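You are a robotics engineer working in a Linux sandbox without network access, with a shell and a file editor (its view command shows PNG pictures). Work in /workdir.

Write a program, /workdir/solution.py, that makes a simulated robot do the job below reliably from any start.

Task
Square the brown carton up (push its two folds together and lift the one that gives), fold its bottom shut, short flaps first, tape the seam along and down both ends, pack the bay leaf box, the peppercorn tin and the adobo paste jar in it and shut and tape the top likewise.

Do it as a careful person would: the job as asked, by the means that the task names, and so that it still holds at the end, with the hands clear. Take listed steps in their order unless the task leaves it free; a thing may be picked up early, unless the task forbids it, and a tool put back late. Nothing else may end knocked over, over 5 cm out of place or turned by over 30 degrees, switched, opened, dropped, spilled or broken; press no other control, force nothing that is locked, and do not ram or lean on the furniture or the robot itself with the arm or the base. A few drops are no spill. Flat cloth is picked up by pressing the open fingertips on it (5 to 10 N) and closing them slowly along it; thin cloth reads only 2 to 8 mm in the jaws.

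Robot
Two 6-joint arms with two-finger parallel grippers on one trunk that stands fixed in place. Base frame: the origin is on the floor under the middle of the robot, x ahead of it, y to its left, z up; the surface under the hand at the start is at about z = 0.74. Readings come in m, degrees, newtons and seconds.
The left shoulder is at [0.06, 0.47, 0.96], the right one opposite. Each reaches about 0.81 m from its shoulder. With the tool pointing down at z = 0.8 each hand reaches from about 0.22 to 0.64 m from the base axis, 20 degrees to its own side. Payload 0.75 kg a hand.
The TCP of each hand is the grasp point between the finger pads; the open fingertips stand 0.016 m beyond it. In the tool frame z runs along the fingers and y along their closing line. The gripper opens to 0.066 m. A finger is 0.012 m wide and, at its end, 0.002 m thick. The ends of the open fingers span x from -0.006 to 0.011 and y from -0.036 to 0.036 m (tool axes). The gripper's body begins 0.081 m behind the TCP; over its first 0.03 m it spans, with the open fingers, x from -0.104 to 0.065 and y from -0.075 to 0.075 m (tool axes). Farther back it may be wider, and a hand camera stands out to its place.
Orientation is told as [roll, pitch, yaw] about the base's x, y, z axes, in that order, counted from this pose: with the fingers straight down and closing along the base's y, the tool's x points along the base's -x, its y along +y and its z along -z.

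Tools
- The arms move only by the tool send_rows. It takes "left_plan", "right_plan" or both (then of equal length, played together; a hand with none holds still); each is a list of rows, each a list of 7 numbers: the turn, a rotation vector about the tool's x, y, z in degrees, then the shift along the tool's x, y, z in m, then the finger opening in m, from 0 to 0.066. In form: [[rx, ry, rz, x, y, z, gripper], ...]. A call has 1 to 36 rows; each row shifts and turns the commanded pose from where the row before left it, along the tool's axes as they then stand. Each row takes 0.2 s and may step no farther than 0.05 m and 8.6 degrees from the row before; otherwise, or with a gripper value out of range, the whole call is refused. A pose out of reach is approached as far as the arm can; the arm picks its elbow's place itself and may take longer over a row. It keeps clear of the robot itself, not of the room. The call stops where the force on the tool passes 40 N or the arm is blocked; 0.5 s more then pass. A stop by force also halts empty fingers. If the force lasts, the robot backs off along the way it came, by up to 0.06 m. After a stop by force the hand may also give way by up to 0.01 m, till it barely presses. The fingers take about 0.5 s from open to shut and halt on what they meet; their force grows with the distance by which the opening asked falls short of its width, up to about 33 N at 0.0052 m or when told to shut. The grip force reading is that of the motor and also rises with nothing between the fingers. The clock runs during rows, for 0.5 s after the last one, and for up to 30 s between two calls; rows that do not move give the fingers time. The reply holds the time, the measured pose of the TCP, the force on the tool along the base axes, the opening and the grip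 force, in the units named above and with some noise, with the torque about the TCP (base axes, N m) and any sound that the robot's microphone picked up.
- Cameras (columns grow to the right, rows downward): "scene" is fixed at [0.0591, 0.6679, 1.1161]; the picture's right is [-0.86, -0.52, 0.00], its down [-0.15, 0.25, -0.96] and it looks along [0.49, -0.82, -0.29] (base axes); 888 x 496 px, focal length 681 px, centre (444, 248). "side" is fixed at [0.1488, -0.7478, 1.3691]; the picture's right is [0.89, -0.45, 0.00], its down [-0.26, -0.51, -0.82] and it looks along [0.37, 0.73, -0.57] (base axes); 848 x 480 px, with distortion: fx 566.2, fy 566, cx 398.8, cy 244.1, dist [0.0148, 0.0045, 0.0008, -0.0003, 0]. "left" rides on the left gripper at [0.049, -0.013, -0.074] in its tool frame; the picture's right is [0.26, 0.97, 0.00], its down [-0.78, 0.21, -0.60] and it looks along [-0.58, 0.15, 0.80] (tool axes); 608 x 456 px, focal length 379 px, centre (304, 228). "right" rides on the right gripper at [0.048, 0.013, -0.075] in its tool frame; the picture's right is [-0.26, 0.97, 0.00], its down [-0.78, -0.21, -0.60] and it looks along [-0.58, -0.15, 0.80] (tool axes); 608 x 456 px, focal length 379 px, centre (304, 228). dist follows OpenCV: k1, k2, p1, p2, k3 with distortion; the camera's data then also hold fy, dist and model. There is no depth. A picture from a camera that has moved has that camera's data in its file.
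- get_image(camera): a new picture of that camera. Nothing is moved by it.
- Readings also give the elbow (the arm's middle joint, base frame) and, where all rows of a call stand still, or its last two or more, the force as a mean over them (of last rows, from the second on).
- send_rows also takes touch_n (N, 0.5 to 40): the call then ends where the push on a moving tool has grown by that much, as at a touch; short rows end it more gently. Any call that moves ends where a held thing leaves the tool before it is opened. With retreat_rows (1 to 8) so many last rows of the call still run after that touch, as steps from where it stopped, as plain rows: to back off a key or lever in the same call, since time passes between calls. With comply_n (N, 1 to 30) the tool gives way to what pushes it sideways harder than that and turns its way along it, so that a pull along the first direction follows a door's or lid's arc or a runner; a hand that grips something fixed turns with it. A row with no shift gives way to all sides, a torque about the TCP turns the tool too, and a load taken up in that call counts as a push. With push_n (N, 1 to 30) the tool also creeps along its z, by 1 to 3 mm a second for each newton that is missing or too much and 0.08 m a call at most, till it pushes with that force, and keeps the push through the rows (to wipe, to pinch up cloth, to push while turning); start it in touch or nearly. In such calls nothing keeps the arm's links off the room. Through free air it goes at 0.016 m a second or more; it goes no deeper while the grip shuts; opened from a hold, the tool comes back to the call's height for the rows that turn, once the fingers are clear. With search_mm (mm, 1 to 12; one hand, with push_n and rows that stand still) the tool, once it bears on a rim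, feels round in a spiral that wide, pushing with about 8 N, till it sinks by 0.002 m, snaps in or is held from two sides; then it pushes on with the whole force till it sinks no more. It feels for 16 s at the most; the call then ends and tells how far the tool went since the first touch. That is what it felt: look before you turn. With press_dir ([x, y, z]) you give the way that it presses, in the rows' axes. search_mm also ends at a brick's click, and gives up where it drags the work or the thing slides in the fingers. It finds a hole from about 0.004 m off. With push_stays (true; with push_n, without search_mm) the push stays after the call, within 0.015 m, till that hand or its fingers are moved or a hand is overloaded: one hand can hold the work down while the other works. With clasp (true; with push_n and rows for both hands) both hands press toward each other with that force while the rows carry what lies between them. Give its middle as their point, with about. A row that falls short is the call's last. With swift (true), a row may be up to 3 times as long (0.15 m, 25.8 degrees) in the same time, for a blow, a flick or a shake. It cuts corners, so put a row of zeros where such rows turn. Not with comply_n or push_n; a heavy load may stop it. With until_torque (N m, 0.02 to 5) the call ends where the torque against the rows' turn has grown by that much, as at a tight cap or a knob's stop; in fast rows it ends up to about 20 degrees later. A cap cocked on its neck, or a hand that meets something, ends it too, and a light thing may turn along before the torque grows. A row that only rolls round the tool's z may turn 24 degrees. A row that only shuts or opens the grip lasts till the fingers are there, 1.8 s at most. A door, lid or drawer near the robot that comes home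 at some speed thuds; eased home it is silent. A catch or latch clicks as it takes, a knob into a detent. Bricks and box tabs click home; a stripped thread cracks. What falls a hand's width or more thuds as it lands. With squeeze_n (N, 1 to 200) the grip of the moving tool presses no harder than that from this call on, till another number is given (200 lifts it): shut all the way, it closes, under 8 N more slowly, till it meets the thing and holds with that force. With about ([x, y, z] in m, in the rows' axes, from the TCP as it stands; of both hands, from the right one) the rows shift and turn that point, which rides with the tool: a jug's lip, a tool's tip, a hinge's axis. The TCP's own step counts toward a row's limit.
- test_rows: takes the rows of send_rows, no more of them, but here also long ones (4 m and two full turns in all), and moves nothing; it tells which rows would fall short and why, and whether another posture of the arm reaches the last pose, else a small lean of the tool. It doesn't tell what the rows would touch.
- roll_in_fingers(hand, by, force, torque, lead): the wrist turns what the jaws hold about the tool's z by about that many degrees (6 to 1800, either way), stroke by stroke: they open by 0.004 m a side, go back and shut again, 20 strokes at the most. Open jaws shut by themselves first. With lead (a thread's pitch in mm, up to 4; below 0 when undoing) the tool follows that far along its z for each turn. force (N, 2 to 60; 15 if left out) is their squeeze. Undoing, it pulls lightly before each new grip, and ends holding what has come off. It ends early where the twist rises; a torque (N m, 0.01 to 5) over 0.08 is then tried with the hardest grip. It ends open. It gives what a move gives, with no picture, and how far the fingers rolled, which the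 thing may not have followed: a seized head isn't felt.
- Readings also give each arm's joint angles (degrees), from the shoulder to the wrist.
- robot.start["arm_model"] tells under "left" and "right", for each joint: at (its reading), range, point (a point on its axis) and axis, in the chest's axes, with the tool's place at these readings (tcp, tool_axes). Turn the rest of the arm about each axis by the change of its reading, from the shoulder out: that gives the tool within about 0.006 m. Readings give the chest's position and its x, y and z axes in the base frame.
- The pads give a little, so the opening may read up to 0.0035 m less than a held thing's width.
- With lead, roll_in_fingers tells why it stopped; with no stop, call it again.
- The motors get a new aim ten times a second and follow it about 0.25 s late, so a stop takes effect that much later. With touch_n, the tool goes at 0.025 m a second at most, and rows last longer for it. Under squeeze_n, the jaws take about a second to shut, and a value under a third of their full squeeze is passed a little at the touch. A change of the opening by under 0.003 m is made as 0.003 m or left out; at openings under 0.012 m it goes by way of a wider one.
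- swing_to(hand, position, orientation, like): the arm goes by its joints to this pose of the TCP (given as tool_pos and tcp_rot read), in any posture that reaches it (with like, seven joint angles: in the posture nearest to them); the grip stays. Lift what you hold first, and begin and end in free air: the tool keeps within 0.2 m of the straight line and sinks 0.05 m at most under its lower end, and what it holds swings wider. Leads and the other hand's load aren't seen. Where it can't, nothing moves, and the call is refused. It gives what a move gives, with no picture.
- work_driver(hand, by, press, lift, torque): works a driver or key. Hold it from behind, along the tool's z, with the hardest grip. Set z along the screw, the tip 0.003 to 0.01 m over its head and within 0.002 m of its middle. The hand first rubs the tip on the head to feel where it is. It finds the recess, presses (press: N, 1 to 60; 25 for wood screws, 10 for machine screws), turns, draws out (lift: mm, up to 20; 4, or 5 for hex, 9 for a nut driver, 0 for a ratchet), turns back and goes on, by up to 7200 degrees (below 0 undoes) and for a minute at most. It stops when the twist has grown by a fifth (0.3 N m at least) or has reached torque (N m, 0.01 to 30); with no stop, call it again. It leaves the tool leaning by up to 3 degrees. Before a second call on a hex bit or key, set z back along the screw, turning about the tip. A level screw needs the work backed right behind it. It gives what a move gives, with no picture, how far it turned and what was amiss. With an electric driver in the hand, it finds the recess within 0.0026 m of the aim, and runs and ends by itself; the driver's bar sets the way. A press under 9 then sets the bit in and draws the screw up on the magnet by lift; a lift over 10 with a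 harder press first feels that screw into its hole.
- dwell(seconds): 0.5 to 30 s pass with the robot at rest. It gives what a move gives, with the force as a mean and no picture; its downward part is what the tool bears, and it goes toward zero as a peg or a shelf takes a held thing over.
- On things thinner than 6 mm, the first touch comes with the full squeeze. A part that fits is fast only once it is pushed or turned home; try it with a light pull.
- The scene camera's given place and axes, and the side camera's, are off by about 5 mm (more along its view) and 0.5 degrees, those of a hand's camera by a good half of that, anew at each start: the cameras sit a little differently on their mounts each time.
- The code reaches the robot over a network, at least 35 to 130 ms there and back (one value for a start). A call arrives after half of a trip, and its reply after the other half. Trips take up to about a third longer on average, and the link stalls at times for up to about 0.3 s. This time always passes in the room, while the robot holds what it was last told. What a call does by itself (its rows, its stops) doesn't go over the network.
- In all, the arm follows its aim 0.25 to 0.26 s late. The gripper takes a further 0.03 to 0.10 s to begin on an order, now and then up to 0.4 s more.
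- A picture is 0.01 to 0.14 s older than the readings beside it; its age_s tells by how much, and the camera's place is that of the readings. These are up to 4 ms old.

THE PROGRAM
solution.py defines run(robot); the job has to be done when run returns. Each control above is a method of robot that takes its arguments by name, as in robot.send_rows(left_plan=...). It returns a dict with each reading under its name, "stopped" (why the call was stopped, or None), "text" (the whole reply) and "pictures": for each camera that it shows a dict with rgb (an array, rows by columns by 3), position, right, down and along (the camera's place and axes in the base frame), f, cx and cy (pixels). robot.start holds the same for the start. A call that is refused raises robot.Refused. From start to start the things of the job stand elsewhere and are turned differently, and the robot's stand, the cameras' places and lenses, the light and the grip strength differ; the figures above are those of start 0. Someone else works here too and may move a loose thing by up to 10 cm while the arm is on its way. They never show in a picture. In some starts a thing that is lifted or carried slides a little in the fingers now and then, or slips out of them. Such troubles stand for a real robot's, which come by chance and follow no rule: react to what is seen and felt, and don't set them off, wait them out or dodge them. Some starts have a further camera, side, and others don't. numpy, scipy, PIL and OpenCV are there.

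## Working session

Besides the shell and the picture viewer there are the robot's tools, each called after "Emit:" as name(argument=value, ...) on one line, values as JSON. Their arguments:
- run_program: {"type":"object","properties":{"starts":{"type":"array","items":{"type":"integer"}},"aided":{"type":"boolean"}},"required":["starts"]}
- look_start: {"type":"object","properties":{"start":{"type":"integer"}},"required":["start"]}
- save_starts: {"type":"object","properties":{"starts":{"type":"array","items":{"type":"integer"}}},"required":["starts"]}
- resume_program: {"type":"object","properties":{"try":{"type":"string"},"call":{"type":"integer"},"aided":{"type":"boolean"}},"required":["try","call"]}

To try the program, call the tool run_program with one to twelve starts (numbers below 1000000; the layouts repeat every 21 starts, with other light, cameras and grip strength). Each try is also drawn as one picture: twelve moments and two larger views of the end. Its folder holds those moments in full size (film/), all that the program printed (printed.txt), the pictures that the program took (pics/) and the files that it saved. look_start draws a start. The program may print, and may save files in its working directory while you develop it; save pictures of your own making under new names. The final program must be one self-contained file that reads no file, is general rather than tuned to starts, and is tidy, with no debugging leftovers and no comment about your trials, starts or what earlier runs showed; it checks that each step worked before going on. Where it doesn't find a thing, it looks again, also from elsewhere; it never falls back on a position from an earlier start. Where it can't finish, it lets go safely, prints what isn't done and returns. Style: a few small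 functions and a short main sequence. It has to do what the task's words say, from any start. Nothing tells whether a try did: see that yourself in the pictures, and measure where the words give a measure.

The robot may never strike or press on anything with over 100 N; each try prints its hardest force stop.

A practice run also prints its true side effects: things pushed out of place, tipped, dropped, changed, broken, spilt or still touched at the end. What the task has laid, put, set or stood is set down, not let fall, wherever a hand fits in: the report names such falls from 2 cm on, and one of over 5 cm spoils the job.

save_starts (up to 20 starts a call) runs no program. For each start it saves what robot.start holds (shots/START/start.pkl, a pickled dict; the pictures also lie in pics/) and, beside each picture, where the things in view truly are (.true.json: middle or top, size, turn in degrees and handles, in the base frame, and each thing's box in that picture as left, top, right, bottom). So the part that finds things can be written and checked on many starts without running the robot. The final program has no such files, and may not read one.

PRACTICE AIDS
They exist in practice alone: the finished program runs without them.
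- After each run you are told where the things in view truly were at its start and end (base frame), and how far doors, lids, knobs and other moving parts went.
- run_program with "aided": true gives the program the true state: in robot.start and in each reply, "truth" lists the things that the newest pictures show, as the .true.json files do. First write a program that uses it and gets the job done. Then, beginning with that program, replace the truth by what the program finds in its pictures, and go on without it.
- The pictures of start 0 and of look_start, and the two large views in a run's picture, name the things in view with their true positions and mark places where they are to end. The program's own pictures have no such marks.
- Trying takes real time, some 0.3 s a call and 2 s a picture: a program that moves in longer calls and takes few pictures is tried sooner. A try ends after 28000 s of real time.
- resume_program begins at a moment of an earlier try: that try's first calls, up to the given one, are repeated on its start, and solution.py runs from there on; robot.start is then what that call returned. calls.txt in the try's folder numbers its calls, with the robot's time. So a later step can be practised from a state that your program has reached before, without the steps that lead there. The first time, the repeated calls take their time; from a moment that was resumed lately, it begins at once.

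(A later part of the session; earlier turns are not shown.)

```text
truly, at the start (base frame, m): brown carton middle [0.453, -0.116, 0.742], turned -71.0 degrees; bay leaf box middle [0.645, 0.181, 0.762], turned -82.0 degrees; brown carton inside top [0.411, -0.131, 0.818], turned -71.0 degrees; peppercorn tin middle [0.566, 0.176, 0.764], turned -86.0 degrees; adobo paste jar middle [0.486, 0.17, 0.764], turned -86.0 degrees; brown carton left bottom flap middle [0.361, -0.111, 0.748], turned to 0.0 degrees (shut 90.0, open 0.0); brown carton front bottom flap middle [0.369, -0.145, 0.742], turned to 0.0 degrees (shut 90.0, open 0.0); brown carton left wall middle [0.442, -0.083, 0.748], turned to 2.0 degrees (shut 90.0, open 0.0); brown carton back bottom flap middle [0.417, -0.287, 0.751], turned to 0.0 degrees (shut 90.0, open 0.0); brown carton left top flap middle [0.522, -0.056, 0.748], turned to 0.0 degrees (shut 90.0, open 0.0); brown carton front top flap middle [0.537, -0.088, 0.742], turned to 0.0 degrees (shut 90.0, open 0.0); brown carton back wall middle [0.501, -0.258, 0.751], turned to 178.0 degrees (shut 90.0, open 0.0); brown carton right bottom flap middle [0.432, -0.319, 0.744], turned to -0.0 degrees (shut 90.0, open 0.0); brown carton back top flap middle [0.585, -0.23, 0.751], turned to 0.0 degrees (shut 90.0, open 0.0)
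truly, at the end (base frame, m): brown carton middle [0.498, -0.173, 0.792], turned -100.0 degrees; bay leaf box middle [0.385, -0.201, 0.765], turned -9.0 degrees; brown carton inside top [0.422, -0.159, 0.748], turned -100.0 degrees; peppercorn tin middle [0.382, -0.109, 0.768], turned 44.0 degrees; adobo paste jar middle [0.469, -0.126, 0.768], turned -127.0 degrees; brown carton left top flap middle [0.435, -0.087, 0.839], turned to 90.0 degrees (shut 90.0, open 0.0); red tape gun middle [0.558, -0.596, 0.769], turned -19.0 degrees; brown carton back top flap middle [0.384, -0.153, 0.843], turned to 90.3 degrees (shut 90.0, open 0.0); brown carton front top flap middle [0.46, -0.166, 0.843], turned to 90.3 degrees (shut 90.0, open 0.0); brown carton left wall middle [0.441, -0.05, 0.792], turned to 89.5 degrees (shut 90.0, open 0.0); brown carton back wall middle [0.346, -0.147, 0.792], turned to 90.5 degrees (shut 90.0, open 0.0); brown carton right top flap middle [0.409, -0.232, 0.839], turned to 90.0 degrees (shut 90.0, open 0.0); brown carton left bottom flap middle [0.435, -0.087, 0.745], turned to 89.7 degrees (shut 90.0, open 0.0); brown carton back bottom flap middle [0.384, -0.153, 0.742], turned to 90.0 degrees (shut 90.0, open 0.0); brown carton right wall middle [0.402, -0.27, 0.792], turned to 89.5 degrees (shut 90.0, open 0.0); brown carton front bottom flap middle [0.46, -0.166, 0.742], turned to 90.0 degrees (shut 90.0, open 0.0)
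truly, parts that move: brown carton left bottom flap turns from 90 (shut) to 0 (open) degrees: 0 at the start, 0 to 124.6 on the way, 89.7 at the end; brown carton front bottom flap turns from 90 (shut) to 0 (open) degrees: 0 at the start, 0 to 90.6 on the way, 90 at the end; brown carton left wall turns from 90 (shut) to 0 (open) degrees: 2 at the start, 2 to 135 on the way, 89.5 at the end; brown carton back bottom flap turns from 90 (shut) to 0 (open) degrees: 0 at the start, 0 to 90.3 on the way, 90 at the end; brown carton left top flap turns from 90 (shut) to 0 (open) degrees: 0 at the start, 0 to 117 on the way, 90 at the end; brown carton front top flap turns from 90 (shut) to 0 (open) degrees: 0 at the start, -2.5 to 90.3 on the way, 90.3 at the end; brown carton back wall turns from 90 (shut) to 0 (open) degrees: 178 at the start, 45 to 178 on the way, 90.5 at the end; brown carton right bottom flap turns from 90 (shut) to 0 (open) degrees: -0 at the start, -0 to 115.6 on the way, 89.7 at the end
The carton is packed, and taped below and above.

start 462: the program ran to its end; ended at 1443 s after 787 calls; force stops 0; side effects: none; picture: runs/082_start462/film.png
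truly, at the start (base frame, m): brown carton middle [0.483, -0.139, 0.742], turned -95.0 degrees; bay leaf box middle [0.592, 0.153, 0.762], turned -111.0 degrees; brown carton inside top [0.438, -0.135, 0.818], turned -95.0 degrees; peppercorn tin middle [0.519, 0.186, 0.764], turned -115.0 degrees; adobo paste jar middle [0.446, 0.219, 0.764], turned -115.0 degrees; brown carton front bottom flap middle [0.394, -0.131, 0.742], turned to 0.0 degrees (shut 90.0, open 0.0); brown carton left bottom flap middle [0.401, -0.097, 0.748], turned to 0.0 degrees (shut 90.0, open 0.0); brown carton back bottom flap middle [0.382, -0.281, 0.751], turned to 0.0 degrees (shut 90.0, open 0.0); brown carton left wall middle [0.486, -0.104, 0.748], turned to 2.0 degrees (shut 90.0, open 0.0); brown carton back wall middle [0.47, -0.288, 0.751], turned to 178.0 degrees (shut 90.0, open 0.0); brown carton right bottom flap middle [0.382, -0.316, 0.744], turned to -0.0 degrees (shut 90.0, open 0.0); brown carton right wall middle [0.467, -0.324, 0.744], turned to 2.0 degrees (shut 90.0, open 0.0); brown carton left top flap middle [0.571, -0.111, 0.748], turned to 0.0 degrees (shut 90.0, open 0.0); brown carton front top flap middle [0.571, -0.147, 0.742], turned to 0.0 degrees (shut 90.0, open 0.0); brown carton back top flap middle [0.559, -0.296, 0.751], turned to 0.0 degrees (shut 90.0, open 0.0); pink tray middle [0.519, 0.186, 0.747], turned -115.0 degrees
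truly, at the end (base frame, m): brown carton middle [0.502, -0.174, 0.792], turned -101.0 degrees; bay leaf box middle [0.39, -0.205, 0.765], turned 170.0 degrees; brown carton inside top [0.426, -0.16, 0.748], turned -101.0 degrees; adobo paste jar middle [0.477, -0.127, 0.768], turned -162.0 degrees; red tape gun middle [0.524, -0.536, 0.769], turned 25.0 degrees; brown carton left top flap middle [0.44, -0.088, 0.839], turned to 90.0 degrees (shut 90.0, open 0.0); brown carton back top flap middle [0.388, -0.154, 0.843], turned to 90.3 degrees (shut 90.0, open 0.0); brown carton front top flap middle [0.464, -0.167, 0.843], turned to 90.3 degrees (shut 90.0, open 0.0); brown carton left wall middle [0.447, -0.051, 0.792], turned to 89.6 degrees (shut 90.0, open 0.0); brown carton right top flap middle [0.413, -0.233, 0.839], turned to 90.0 degrees (shut 90.0, open 0.0); brown carton back wall middle [0.351, -0.147, 0.792], turned to 90.4 degrees (shut 90.0, open 0.0); brown carton right wall middle [0.406, -0.271, 0.792], turned to 89.6 degrees (shut 90.0, open 0.0); brown carton left bottom flap middle [0.44, -0.088, 0.745], turned to 89.7 degrees (shut 90.0, open 0.0); brown carton back bottom flap middle [0.388, -0.154, 0.742], turned to 90.0 degrees (shut 90.0, open 0.0); brown carton right bottom flap middle [0.413, -0.233, 0.745], turned to 89.7 degrees (shut 90.0, open 0.0); brown carton front bottom flap middle [0.464, -0.167, 0.742], turned to 90.0 degrees (shut 90.0, open 0.0)
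truly, parts that move: brown carton front bottom flap turns from 90 (shut) to 0 (open) degrees: 0 at the start, 0 to 90.3 on the way, 90 at the end; brown carton left bottom flap turns from 90 (shut) to 0 (open) degrees: 0 at the start, 0 to 121.6 on the way, 89.7 at the end; brown carton back bottom flap turns from 90 (shut) to 0 (open) degrees: 0 at the start, 0 to 90.3 on the way, 90 at the end; brown carton left wall turns from 90 (shut) to 0 (open) degrees: 2 at the start, 2 to 135 on the way, 89.6 at the end; brown carton back wall turns from 90 (shut) to 0 (open) degrees: 178 at the start, 45 to 178 on the way, 90.4 at the end; brown carton right bottom flap turns from 90 (shut) to 0 (open) degrees: -0 at the start, -0 to 115.5 on the way, 89.7 at the end; brown carton right wall turns from 90 (shut) to 0 (open) degrees: 2 at the start, 2 to 135 on the way, 89.6 at the end; brown carton left top flap turns from 90 (shut) to 0 (open) degrees: 0 at the start, 0 to 117.2 on the way, 90 at the end
The carton is packed, and taped below and above.

start 463: the program ran to its end; ended at 1447 s after 785 calls; force stops 0; side effects: none; picture: runs/082_start463/film.png
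truly, at the start (base frame, m): brown carton middle [0.482, -0.207, 0.742], turned -95.0 degrees; bay leaf box middle [0.541, 0.039, 0.762], turned -163.0 degrees; brown carton inside top [0.438, -0.203, 0.818], turned -95.0 degrees; peppercorn tin middle [0.523, 0.117, 0.764], turned -167.0 degrees; adobo paste jar middle [0.506, 0.196, 0.764], turned -167.0 degrees; brown carton left bottom flap middle [0.401, -0.164, 0.748], turned to 0.0 degrees (shut 90.0, open 0.0); brown carton front bottom flap middle [0.394, -0.199, 0.742], turned to 0.0 degrees (shut 90.0, open 0.0); brown carton left wall middle [0.485, -0.172, 0.748], turned to 2.0 degrees (shut 90.0, open 0.0); brown carton back bottom flap middle [0.38, -0.348, 0.751], turned to 0.0 degrees (shut 90.0, open 0.0); pink tray middle [0.523, 0.117, 0.747], turned -167.0 degrees; brown carton right bottom flap middle [0.381, -0.383, 0.744], turned to -0.0 degrees (shut 90.0, open 0.0); brown carton back wall middle [0.469, -0.356, 0.751], turned to 178.0 degrees (shut 90.0, open 0.0); brown carton left top flap middle [0.57, -0.179, 0.748], turned to 0.0 degrees (shut 90.0, open 0.0); brown carton front top flap middle [0.571, -0.215, 0.742], turned to 0.0 degrees (shut 90.0, open 0.0); brown carton right wall middle [0.465, -0.391, 0.744], turned to 2.0 degrees (shut 90.0, open 0.0)
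truly, at the end (base frame, m): brown carton middle [0.499, -0.178, 0.792], turned -101.0 degrees; bay leaf box middle [0.386, -0.205, 0.765], turned -11.0 degrees; brown carton inside top [0.424, -0.162, 0.748], turned -101.0 degrees; peppercorn tin middle [0.385, -0.113, 0.768], turned -26.0 degrees; adobo paste jar middle [0.462, -0.136, 0.767], turned 145.0 degrees; brown carton left top flap middle [0.439, -0.091, 0.839], turned to 90.0 degrees (shut 90.0, open 0.0); red tape gun middle [0.485, -0.644, 0.769], turned 1.0 degrees; brown carton back top flap middle [0.386, -0.156, 0.843], turned to 90.3 degrees (shut 90.0, open 0.0); brown carton left wall middle [0.446, -0.054, 0.792], turned to 89.2 degrees (shut 90.0, open 0.0); brown carton front top flap middle [0.462, -0.17, 0.843], turned to 90.3 degrees (shut 90.0, open 0.0); brown carton back wall middle [0.348, -0.149, 0.792], turned to 90.8 degrees (shut 90.0, open 0.0); brown carton right top flap middle [0.409, -0.235, 0.839], turned to 90.0 degrees (shut 90.0, open 0.0); brown carton left bottom flap middle [0.439, -0.091, 0.745], turned to 89.7 degrees (shut 90.0, open 0.0); brown carton back bottom flap middle [0.386, -0.156, 0.742], turned to 90.0 degrees (shut 90.0, open 0.0); brown carton right wall middle [0.402, -0.273, 0.792], turned to 89.2 degrees (shut 90.0, open 0.0); brown carton front bottom flap middle [0.462, -0.17, 0.742], turned to 90.0 degrees (shut 90.0, open 0.0)
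truly, parts that move: brown carton left bottom flap turns from 90 (shut) to 0 (open) degrees: 0 at the start, 0 to 116.3 on the way, 89.7 at the end; brown carton front bottom flap turns from 90 (shut) to 0 (open) degrees: 0 at the start, 0 to 90.3 on the way, 90 at the end; brown carton left wall turns from 90 (shut) to 0 (open) degrees: 2 at the start, 2 to 135 on the way, 89.2 at the end; brown carton back bottom flap turns from 90 (shut) to 0 (open) degrees: 0 at the start, 0 to 90.3 on the way, 90 at the end; brown carton right bottom flap turns from 90 (shut) to 0 (open) degrees: -0 at the start, -0 to 114.1 on the way, 89.7 at the end; brown carton back wall turns from 90 (shut) to 0 (open) degrees: 178 at the start, 45 to 178 on the way, 90.8 at the end; brown carton left top flap turns from 90 (shut) to 0 (open) degrees: 0 at the start, 0 to 112.2 on the way, 90 at the end; brown carton front top flap turns from 90 (shut) to 0 (open) degrees: 0 at the start, -3.1 to 90.3 on the way, 90.3 at the end
The carton is packed, and taped below and above.

start 464: the program ran to its end; ended at 1379 s after 759 calls; force stops 0; side effects: none; picture: runs/082_start464/film.png
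truly, at the start (base frame, m): brown carton middle [0.492, -0.137, 0.742], turned -90.0 degrees; bay leaf box middle [0.56, 0.325, 0.762], turned -39.0 degrees; brown carton inside top [0.447, -0.137, 0.818], turned -90.0 degrees; peppercorn tin middle [0.505, 0.267, 0.764], turned -43.0 degrees; adobo paste jar middle [0.45, 0.209, 0.764], turned -43.0 degrees; brown carton left bottom flap middle [0.407, -0.102, 0.748], turned to 0.0 degrees (shut 90.0, open 0.0); brown carton front bottom flap middle [0.403, -0.137, 0.742], turned to 0.0 degrees (shut 90.0, open 0.0); brown carton left wall middle [0.492, -0.102, 0.748], turned to 2.0 degrees (shut 90.0, open 0.0); brown carton back bottom flap middle [0.403, -0.287, 0.751], turned to 0.0 degrees (shut 90.0, open 0.0); brown carton back wall middle [0.492, -0.287, 0.751], turned to 178.0 degrees (shut 90.0, open 0.0); brown carton left top flap middle [0.577, -0.102, 0.748], turned to 0.0 degrees (shut 90.0, open 0.0); brown carton front top flap middle [0.581, -0.137, 0.742], turned to 0.0 degrees (shut 90.0, open 0.0); brown carton back top flap middle [0.58, -0.287, 0.751], turned to 0.0 degrees (shut 90.0, open 0.0)
truly, at the end (base frame, m): brown carton middle [0.502, -0.173, 0.792], turned -100.0 degrees; bay leaf box middle [0.391, -0.205, 0.765], turned 170.0 degrees; brown carton inside top [0.426, -0.16, 0.748], turned -100.0 degrees; peppercorn tin middle [0.387, -0.114, 0.768], turned 53.0 degrees; adobo paste jar middle [0.466, -0.127, 0.768], turned -88.0 degrees; red tape gun middle [0.507, -0.494, 0.769], turned -1.0 degrees; brown carton left top flap middle [0.44, -0.087, 0.839], turned to 90.0 degrees (shut 90.0, open 0.0); brown carton right top flap middle [0.413, -0.232, 0.839], turned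 to 90.0 degrees (shut 90.0, open 0.0); brown carton back top flap middle [0.388, -0.153, 0.843], turned to 90.3 degrees (shut 90.0, open 0.0); brown carton right wall middle [0.406, -0.27, 0.792], turned to 89.6 degrees (shut 90.0, open 0.0); brown carton front top flap middle [0.464, -0.166, 0.843], turned to 90.3 degrees (shut 90.0, open 0.0); brown carton left wall middle [0.446, -0.05, 0.792], turned to 89.6 degrees (shut 90.0, open 0.0); brown carton back wall middle [0.351, -0.147, 0.792], turned to 90.4 degrees (shut 90.0, open 0.0); brown carton left bottom flap middle [0.44, -0.087, 0.745], turned to 89.7 degrees (shut 90.0, open 0.0); brown carton back bottom flap middle [0.388, -0.153, 0.742], turned to 90.0 degrees (shut 90.0, open 0.0); brown carton front bottom flap middle [0.464, -0.166, 0.742], turned to 90.0 degrees (shut 90.0, open 0.0)
truly, parts that move: brown carton left bottom flap turns from 90 (shut) to 0 (open) degrees: 0 at the start, 0 to 121.8 on the way, 89.7 at the end; brown carton front bottom flap turns from 90 (shut) to 0 (open) degrees: 0 at the start, 0 to 90.3 on the way, 90 at the end; brown carton left wall turns from 90 (shut) to 0 (open) degrees: 2 at the start, 2 to 135 on the way, 89.6 at the end; brown carton back bottom flap turns from 90 (shut) to 0 (open) degrees: 0 at the start, 0 to 90.3 on the way, 90 at the end; brown carton back wall turns from 90 (shut) to 0 (open) degrees: 178 at the start, 45 to 178 on the way, 90.4 at the end; brown carton left top flap turns from 90 (shut) to 0 (open) degrees: 0 at the start, 0 to 115.9 on the way, 90 at the end; brown carton front top flap turns from 90 (shut) to 0 (open) degrees: 0 at the start, -2.6 to 90.3 on the way, 90.3 at the end; brown carton back top flap turns from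 90 (shut) to 0 (open) degrees: 0 at the start, 0 to 90.3 on the way, 90.3 at the end
The carton is packed, and taped below and above.
```

```bash
cd /workdir; ./lq 082 'TROUBLE|FAILED|MOVED' 200 14
```

```text
== 453
    MOVED brown carton [0.416, -0.152, 0.742] [0.369, -0.138, 0.742] -105.0 -75.0 0 calls 91 92
    MOVED peppercorn tin [0.522, -0.239, 0.769] [0.517, -0.238, 0.779] -128.0 -128.0 5 calls 544 545
    MOVED peppercorn tin [0.462, -0.223, 0.78] [0.47, -0.222, 0.769] -127.0 -127.0 1 calls 546 547
== 454
    MOVED adobo paste jar [0.356, -0.239, 0.773] [0.354, -0.24, 0.789] 143.0 143.0 1 calls 548 549
    MOVED adobo paste jar [0.354, -0.24, 0.789] [0.374, -0.214, 0.791] 143.0 143.0 1 calls 549 550
    MOVED adobo paste jar [0.374, -0.214, 0.791] [0.374, -0.214, 0.768] 143.0 143.0 0 calls 550 551
    MOVED adobo paste jar [0.371, -0.218, 0.768] [0.371, -0.218, 0.774] 141.0 141.0 0 calls 680 681
    MOVED adobo paste jar [0.371, -0.218, 0.774] [0.368, -0.218, 0.788] 141.0 141.0 1 calls 681 682
    MOVED adobo paste jar [0.368, -0.218, 0.788] [0.398, -0.205, 0.775] 141.0 149.0 15 calls 682 683
    MOVED adobo paste jar [0.398, -0.205, 0.775] [0.383, -0.205, 0.768] 149.0 150.0 0 calls 683 684
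== 455
    MOVED brown carton [0.377, -0.212, 0.742] [0.397, -0.203, 0.742] -72.0 -88.0 0 calls 89 90
TROUBLE stopped in row 14 (right hand): the held thing left the tool; the commanded pose is now the measured one @ ['<lambda>', 'pack', 'pack_one', 'lift_up', 'one', 'move']
    MOVED adobo paste jar [0.403, 0.078, 0.77] [0.465, 0.043, 0.77] -27.0 149.0 89 calls 474 475
TROUBLE the adobo paste jar was not found @ ['withdraw', 'find_lying', 'search']
TROUBLE the adobo paste jar was not found @ ['withdraw', 'find_lying', 'search']
TROUBLE the adobo paste jar was not found @ ['<lambda>', 'pack', 'pack_one', 'look_for', 'search']
TROUBLE the adobo paste jar was not found @ ['<lambda>', 'pack', 'pack_one', 'look_for', 'search']
TROUBLE the adobo paste jar was not found @ ['<lambda>', 'pack', 'pack_one', 'look_for', 'search']
TROUBLE the adobo paste jar was not found @ ['<lambda>', 'pack', 'pack_one', 'look_for', 'search']
TROUBLE the adobo paste jar was not found @ ['<lambda>', 'pack', 'pack_one', 'look_for', 'search']
== 456
    MOVED adobo paste jar [0.519, 0.169, 0.764] [0.499, 0.154, 0.764] 177.0 163.0 0 calls 379 380
    MOVED pink tray [0.515, 0.089, 0.747] [0.476, 0.077, 0.747] 177.0 163.0 0 calls 379 380
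== 457
    MOVED brown carton [0.322, -0.19, 0.792] [0.33, -0.19, 0.792] 88.0 89.0 90 calls 388 410
    MOVED leaflet [0.622, -0.264, 0.873] [0.629, -0.265, 0.873] -80.0 -82.0 0 calls 529 542
== 458
TROUBLE stopped in row 7 (right hand): the held thing left the tool; the commanded pose is now the measured one @ ['make_room', 'fetch_gun', 'take_gun', 'move']
TROUBLE stopped in row 3 (right hand): the held thing left the tool; the commanded pose is now the measured one @ ['make_room', 'lay_gun', 'lay_gun_down', 'go', 'move']
    MOVED leaflet [0.652, -0.249, 0.873] [0.659, -0.251, 0.873] -88.0 -89.0 0 calls 288 296
TROUBLE the peppercorn tin has slid in the fingers @ ['<lambda>', 'pack', 'pack_one', 'lift_up']
TROUBLE the right hand fell short @ ['withdraw', '<lambda>', 'put_down', 'release', 'one', 'move']
    MOVED peppercorn tin [0.493, -0.263, 0.789] [0.47, -0.223, 0.788] 111.0 110.0 2 calls 551 552
    MOVED bay leaf box [0.467, -0.138, 0.765] [0.473, -0.14, 0.765] 170.0 169.0 0 calls 614 615
    MOVED leaflet [0.664, -0.253, 0.873] [0.676, -0.25, 0.873] -90.0 -88.0 0 calls 722 723
== 459
    MOVED bay leaf box [0.465, -0.154, 0.765] [0.471, -0.16, 0.765] 174.0 -180.0 0 calls 515 516
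    MOVED peppercorn tin [0.473, -0.247, 0.768] [0.489, -0.252, 0.768] 57.0 64.0 0 calls 515 516
    MOVED brown carton [0.354, -0.191, 0.792] [0.35, -0.214, 0.792] 83.0 92.0 90 calls 502 525
TROUBLE stopped in row 6 (right hand): the held thing left the tool; the commanded pose is now the measured one @ ['tape_end', 'fetch_gun', 'take_gun', 'move']
    MOVED bay leaf box [0.465, -0.135, 0.765] [0.478, -0.136, 0.765] 171.0 168.0 0 calls 645 646
    MOVED peppercorn tin [0.469, -0.23, 0.768] [0.478, -0.231, 0.768] 55.0 51.0 0 calls 645 646
    MOVED bay leaf box [0.476, -0.137, 0.765] [0.469, -0.135, 0.765] 168.0 170.0 0 calls 647 648
== 460
    MOVED brown carton [0.519, -0.308, 0.942] [0.618, -0.52, 0.941] -8.0 -11.0 79 calls 84 85
    MOVED brown carton [0.557, -0.455, 0.969] [0.669, -0.491, 1.026] -169.0 179.0 98 calls 88 89
TROUBLE the carton is not seen as it should be @ ['square_up', 'see']
    MOVED brown carton [0.734, -0.47, 1.009] [0.754, -0.498, 1.021] 158.0 156.0 91 calls 94 95
    MOVED brown carton [0.795, -0.681, 1.004] [0.787, -0.665, 0.853] -134.0 -173.0 96 calls 98 99
    MOVED red tape gun [0.502, -0.632, 0.769] [0.514, -0.659, 0.769] 7.0 -26.0 0 calls 46 99
TROUBLE the carton is not seen as it should be @ ['see']
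TROUBLE the carton is not seen as it should be @ ['see']
TROUBLE the carton is not seen as it should be @ ['see']
TROUBLE the carton is not seen as it should be @ ['see']
TROUBLE the left hand cannot reach [ 0.704 -0.544  0.847] @ ['square_up', 'square', 'travel', 'swing', 'solve']
TROUBLE the carton is not seen as it should be @ ['see']
TROUBLE the carton is not seen as it should be @ ['see']
    MOVED brown carton [0.787, -0.665, 0.853] [0.8, -0.666, 0.853] -173.0 -175.0 96 calls 178 179
== 461
== 462
== 463
TROUBLE the peppercorn tin has moved @ ['<lambda>', 'pack', 'pack_one', 'close_on', 'hover_over']
== 464
```

View /workdir/runs/082_start460/film.png

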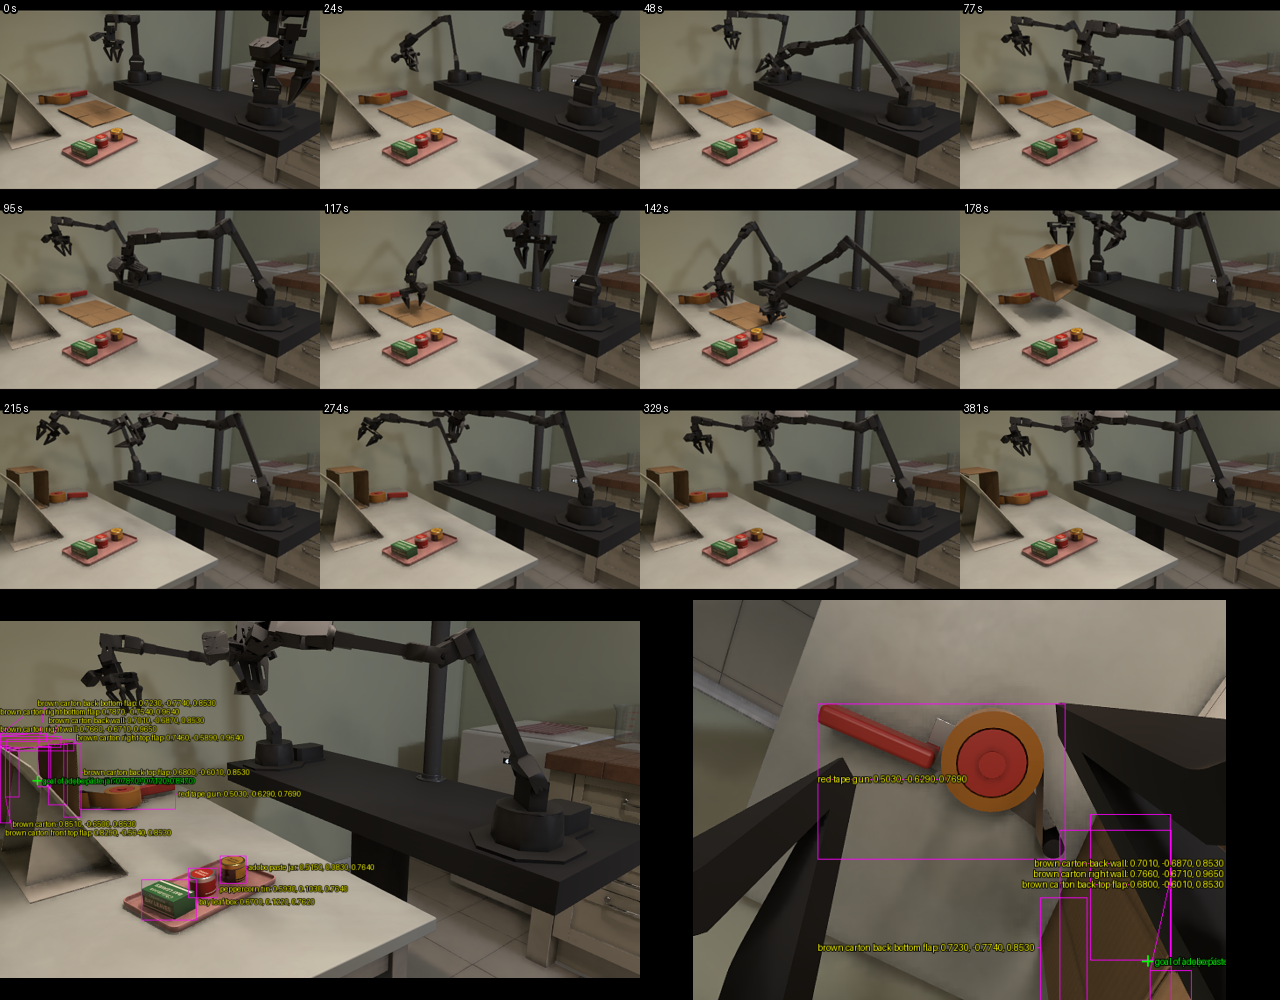

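View /workdir/runs/082_start455/film.png

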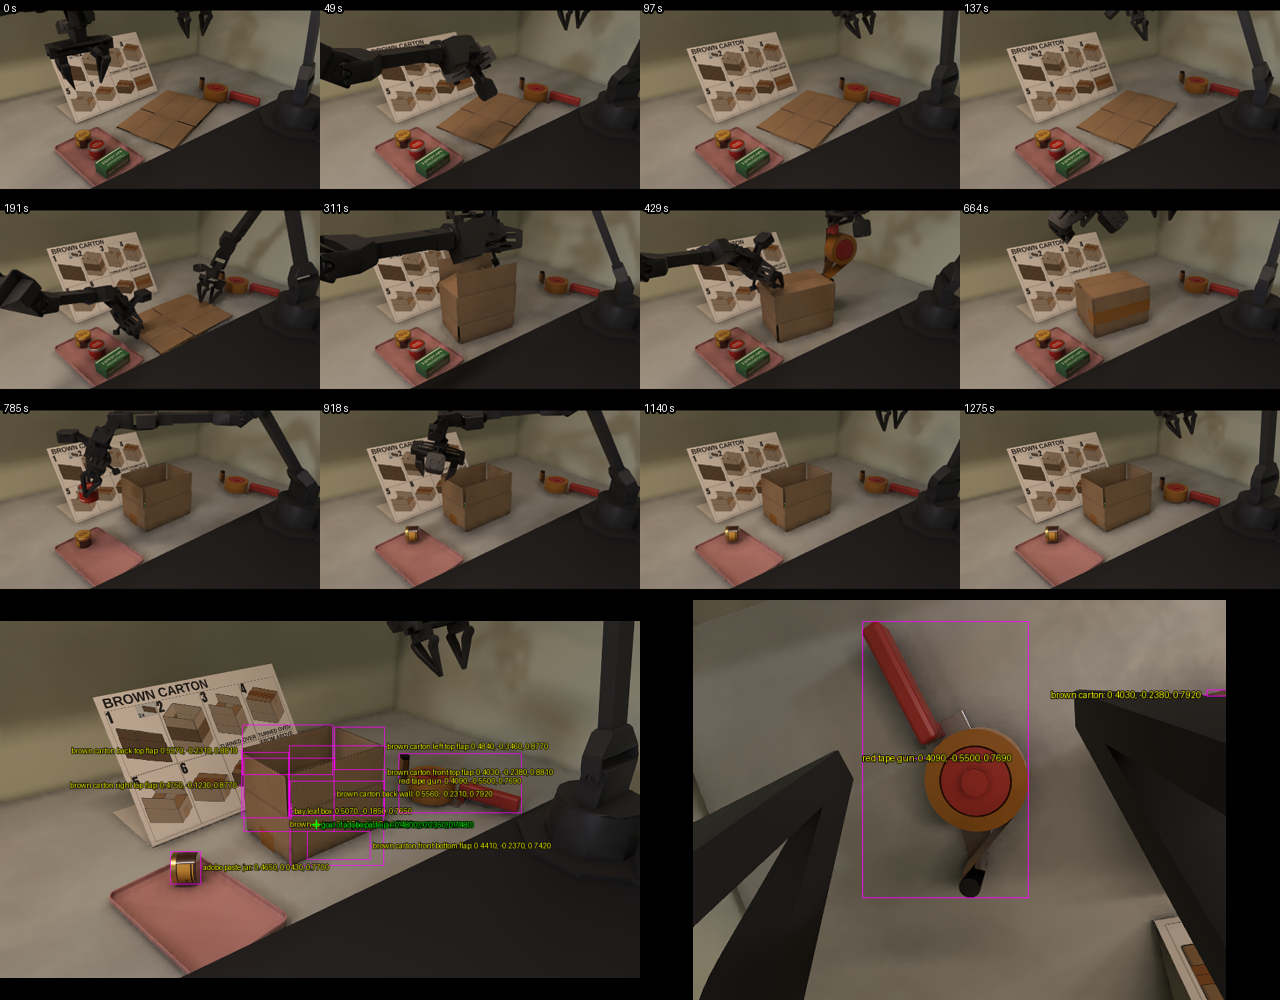

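```bash
cd /workdir; cat src/e_carton.py
```

```text
# ---------------------------------------------------------------- moving and squaring the carton

def slide(rig, flat, place):
    """Presses both fingertips on the middle of the flat carton and slides it over the table."""
    arm, down, way = rig.right, -8 * Z, place - flat.place
    start = with_tip(flat.at(0.075, 0, 0.0125), pointing(flat.yaw + 180, 0), OPEN)
    rig.travel(None, raised(start, 0.07))
    rig.go(None, raised(start, 0.015))
    rig.settle(arm)
    rig.move(right=arm.line(start, (None, None, None, down), step=0.005))
    rig.go(None, (start[0] + way, None, None, down + 2 * unit(way)), 0.008)
    rig.go(None, (arm.goal[0] + arm.miss() * V(1, 1, 0),), 0.008)
    show('slid')
    above = (*arm.at, OPEN, NONE)
    rig.move(right=arm.line(above, raised(above, 0.06), step=0.015))


def swivelled(flat, degrees):
    """The flat carton's site after a turn about the middle of where it bears on the table."""
    return flat.moved(u=0.06, yaw=degrees).moved(u=-0.06)


def swivelling(flat, degrees, share, gap=0):
    """The fingertips on an edge of the flat carton's right end, when it has made a share of a turn."""
    edge, lean = (-0.135 - gap, -20) if degrees > 0 else (0.132 + gap, 0)
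    point = swivelled(flat, degrees * share).at(0.215, edge, 0.004)
    return with_tip(point, turn(flat.u, lean) @ pointing(flat.yaw + 180, 0))


def swivel(rig, flat, degrees):
    """Turns the flat carton by pushing on that edge."""
    start = swivelling(flat, degrees, 0, 0.015)
    rig.travel(None, raised(start, 0.08))
    rig.go(None, raised(start, 0.015))
    rig.settle(rig.right)
    rig.go(None, start, 0.005)
    rig.move(right=rig.right.line(*[swivelling(flat, degrees, share) for share in np.linspace(0, 1, 6)],
                                  swivelling(flat, degrees, 1, 0.01), step=0.006))
    show('swivelled %.0f' % degrees)
    rig.go(None, raised(rig.right.pose, 0.08), 0.02)


LEFT_EDGE, RIGHT_EDGE = V(-0.002, 0, 0.016), V(0.0025, -OPEN / 2, 0.016)


def at_left_fold(flat, gap=0, height=-0.001, tilt=24, push=NONE):
    """The shut fingers, tilted so that with one corner on the table the other is as high as the crease."""
    axes = frame(flat.u * sind(tilt) - Z * cosd(tilt), -flat.u)
    return with_tip(flat.at(-0.12 - gap, 0, height), axes, 0, push, V(0.007, 0, 0.016))


def at_right_fold(flat, angle, push=NONE, gap=0, lift=0):
    """The outer finger on the right fold, when the walls have risen by an angle."""
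    tilt, depth = np.interp(angle, (30, 75), (25, 16)), np.interp(angle, (12, 45), (-0.0035, 0.004))
    fold = flat.at(0.112 + WIDE * cosd(angle) + gap, 0, 0.005 + WIDE * sind(angle) + lift)
    axes = frame(-flat.u * sind(tilt) - Z * cosd(tilt), -flat.v)
    return with_tip(fold, axes, OPEN, push, RIGHT_EDGE - Z * depth)


def squeezing(flat, angle, lift=0, tilt=24, force=21):
    """Both hands pushing the two folds together along the line between them."""
    force = np.interp(angle, (12, 22, 45, 90), (force, 12, 6, 4))
    push = force * unit(flat.axes @ V(LONG + WIDE * cosd(angle), 0, WIDE * sind(angle)))
    down = -Z * np.interp(angle, (15, 30), (5, 1))
    return (at_left_fold(flat, tilt=np.interp(angle, (30, 75), (tilt, 38)), push=flat.u * (push @ flat.u) + down),
            at_right_fold(flat, angle, -push, lift=np.interp(angle, (15, 60), (lift, -0.003))))


def meet_right_fold(rig, flat, height):
    """Brings the right fingertip against its fold at just a height; returns the lift that it takes to get there."""
    lift = height - TABLE - 0.0082
    for _ in range(5):
        rig.go(None, at_right_fold(flat, 0, gap=0.02, lift=lift), 0.005)
        rig.go(None, at_right_fold(flat, 0, lift=lift), 0.005)
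        wrong = rig.right.point(RIGHT_EDGE)[2] - height
        say('    meet %.1f' % (wrong * 1000))
        if abs(wrong) < 0.0007:
            break
        lift -= 0.8 * wrong
    return lift


def spring_open(rig, flat):
    """Pushes the folds together and lifts the right one till it gives; returns how the fingers are set."""
    span = lambda: np.linalg.norm(rig.right.point(RIGHT_EDGE) - rig.left.point(LEFT_EDGE))
    rig.go(None, at_right_fold(flat, 0, -4 * Z, gap=0.023, lift=-0.009), 0.004)
    table = np.clip(rig.right.point(RIGHT_EDGE)[2] - 0.00085, TABLE - 0.004, TABLE + 0.004)
    for height, tilt, force in ((0.0093, 24, 21), (0.0085, 21, 24), (0.0102, 24, 26), (0.009, 27, 26)):
        lift = meet_right_fold(rig, flat, table + height)
        rig.go(*squeezing(flat, 0, lift, tilt, force))
        before = span()
        rig.move(*zip(*[squeezing(flat, angle, lift, tilt, force) for angle in range(2, 17, 2)]))
        show('probe table %.1f span %.1f shrink %.1f' % ((table - TABLE) * 1000, before * 1000, (before - span()) * 1000))
        if 0.0018 < before - span() < 0.009:
            return lift, tilt
        rig.move(*zip(*[squeezing(flat, angle, lift, tilt, force * angle / 16) for angle in range(14, -1, -2)]))
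    raise Trouble('the folds did not give')


def square(rig, flat, first):
    """Raises the walls of the lying carton from an angle to well past square, from which they spring back."""
    left, right = rig.left, rig.right
    rig.travel(at_left_fold(flat, 0.01, 0.09), at_right_fold(flat, first, gap=0.015, lift=0.09))
    rig.go(at_left_fold(flat, 0.008, 0.012), at_right_fold(flat, first, gap=0.015, lift=0.01), 0.02)
    rig.settle(left, right)
    rig.go(at_left_fold(flat, 0.008, push=-5 * Z), at_right_fold(flat, first, gap=0.015), 0.004)
    flat, setting = flat.moved(u=-0.008), ()
    if first < 6:
        first, setting = 16, spring_open(rig, flat)
    else:
        rig.go(None, at_right_fold(flat, first), 0.005)
        rig.go(*squeezing(flat, first))
    for angles in (range(2, 31, 2), range(33, 85, 3)):
        if angles[-1] > first:
            rig.move(*zip(*[squeezing(flat, angle, *setting) for angle in angles if angle > first]))
            show('arc')
            if max(np.linalg.norm(arm.miss()) for arm in rig.arms) > 0.022:
                raise Trouble('the walls did not rise with the fingers')
    pressing = lambda angle: at_right_fold(flat, angle, lift=-0.004, push=(
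        -Z * np.interp(angle, (85, 95, 105, 120), (10, 7, 4, 2.5)) - flat.u * np.interp(angle, (85, 105), (2, 0))))
    rig.go(None, pressing(84))
    show('press')
    away = [at_left_fold(flat, gap, height, 38) for gap, height in ((0.01, 0.006), (0.04, 0.09), (0.15, 0.17))]
    rig.move(left=left.line(*away))
    rig.move(right=[pressing(angle) for angle in np.linspace(87, 138, 18)])
    rig.wait(6)
    show('over')
    rig.move(right=[at_right_fold(flat, angle, lift=0.002) for angle in np.linspace(135, 90, 16)])
    rig.move(right=right.line(at_right_fold(flat, 90, gap=0.004, lift=0.01),
                              at_right_fold(flat, 90, gap=0.02, lift=0.07), step=0.012))
    show('free')


def clasping(site, height, angle, offset, roll, gap=0, force=0):
    """Both hands on the end walls of a carton that is turned by an angle about its length."""
    axes = site.axes @ turn(X, angle)
    middle = site.at(0, 0, height) + axes @ offset
    left = frame(site.u * cosd(9) - Z * sind(9), -site.v)
    right = axes @ turn(X, roll) @ frame(-X * cosd(10) - Z * sind(10), -Z)
    return (with_tip(middle - site.u * (END + gap), left, 0, site.u * force, V(0.002, 0, 0.0165)),
            with_tip(middle + site.u * (END + gap), right, 0.054, -site.u * force, V(0.004, 0, 0.0165)))


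# How the carton lies before and after, its turn about its length, where it is clasped, the right hand's roll.
Tumble = namedtuple('Tumble', 'before after angle offset roll')
UPEND = Tumble('lying', 'inverted', -90, V(0, -0.02, 0.04), -24)
LAY_BACK = Tumble('inverted', 'lying', 90, V(0, 0.04, 0.018), -114)
STAND_UP = Tumble('lying', 'upright', 90, V(0, 0.032, 0.035), -114)


def tumbling(site, how, done, gap=0, force=0):
    """The clasp before or after a tumble."""
    return clasping(site, MIDDLE[how.after if done else how.before], how.angle * done, how.offset, how.roll, gap, force)


def check_clasp(rig):
    span = np.linalg.norm(rig.right.point(TIP) - rig.left.point(TIP))
    show('clasp %.0f' % (span * 1000))
    if span < 2 * END - 0.012:
        raise Trouble('the carton has slipped from between the hands')


def tumble(rig, start, end, how):
    """Clasps the carton by its end walls, lifts it, gives it its turn and sets it down."""
    rig.travel(*above(tumbling(start, how, False, 0.06), 0.1), (EASY_WRIST, V(0, 0, 1.5, 1.5, 1.5, 0)))
    rig.go(*tumbling(start, how, False, 0.02))
    rig.settle(*rig.arms)
    rig.go(*tumbling(start, how, False), 0.007)
    rig.go(*tumbling(start, how, False, 0, 10))
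    top = 0.17 if how.angle else MIDDLE[how.before] + 0.025
    lifting = [(start, height, 0) for height in np.linspace(MIDDLE[how.before], top, 10)[1:]]
    turning = [(start.toward(end, t), top, how.angle * t) for t in np.linspace(0, 1, 19)[1:]]
    for stages in (lifting[:3], lifting[3:], turning):
        check_clasp(rig)
        rig.move(*zip(*[clasping(*stage, how.offset, how.roll, 0, 10) for stage in stages]))
    check_clasp(rig)
    rig.go(*tumbling(end, how, True, 0, 10), 0.007)
    show('down')
    rig.go(*tumbling(end, how, True))
    rig.go(*tumbling(end, how, True, 0.02), 0.007)
    rig.go(*above(tumbling(end, how, True, 0.07), 0.125))
    show('free')


def steering(rim, wall, gap=0, force=0):
    """Two fingertips on opposite walls, the left one on the wall that faces so many degrees from the carton's yaw."""
    line, veer = heading(rim.yaw + wall), 0.3 * (rim.yaw + wall - 95)
    reach = gap + (SIDE_WALL if wall % 180 else END)
    return [with_tip(rim.at(0, 0, -0.018) + line * side * reach, axes, 0, -line * side * force)
            for side, axes in ((1, pointing(veer - 75, 74)), (-1, pointing(veer + 100, 62) @ turn(Z, 16)))]


def led_to(carton, site):
    """The rim to steer for if the carton is to end at a site; when full, it trails the fingers."""
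    return carton.but(site=Site(site.place + V(-0.01, 0.004, 0), site.yaw - 5) if carton.lie == 'upright' else site).rim


def steer(rig, start, end):
    """Holds the carton between two fingertips and turns it on the table, by a quarter turn at most."""
    wall = 90 * round((95 - (start.yaw + end.yaw) / 2) / 90)
    rig.travel(*above(steering(start, wall, 0.03), 0.13))
    rig.go(*steering(start, wall, 0.015), 0.02)
    rig.settle(*rig.arms)
    rig.go(*steering(start, wall), 0.006)
    rig.go(*steering(start, wall, 0, 8))
    show('clasp')
    count = 2 + int(max(abs(end.yaw - start.yaw) / 3.5, np.linalg.norm(end.place - start.place) / 0.007))
    rig.move(*zip(*[steering(start.toward(end, t), wall, 0, 8) for t in np.linspace(0, 1, count)]))
    show('turned')
    rig.go(*steering(end, wall))
    rig.go(*steering(end, wall, 0.02), 0.007)
    rig.go(*above(steering(end, wall, 0.035), 0.14))
```

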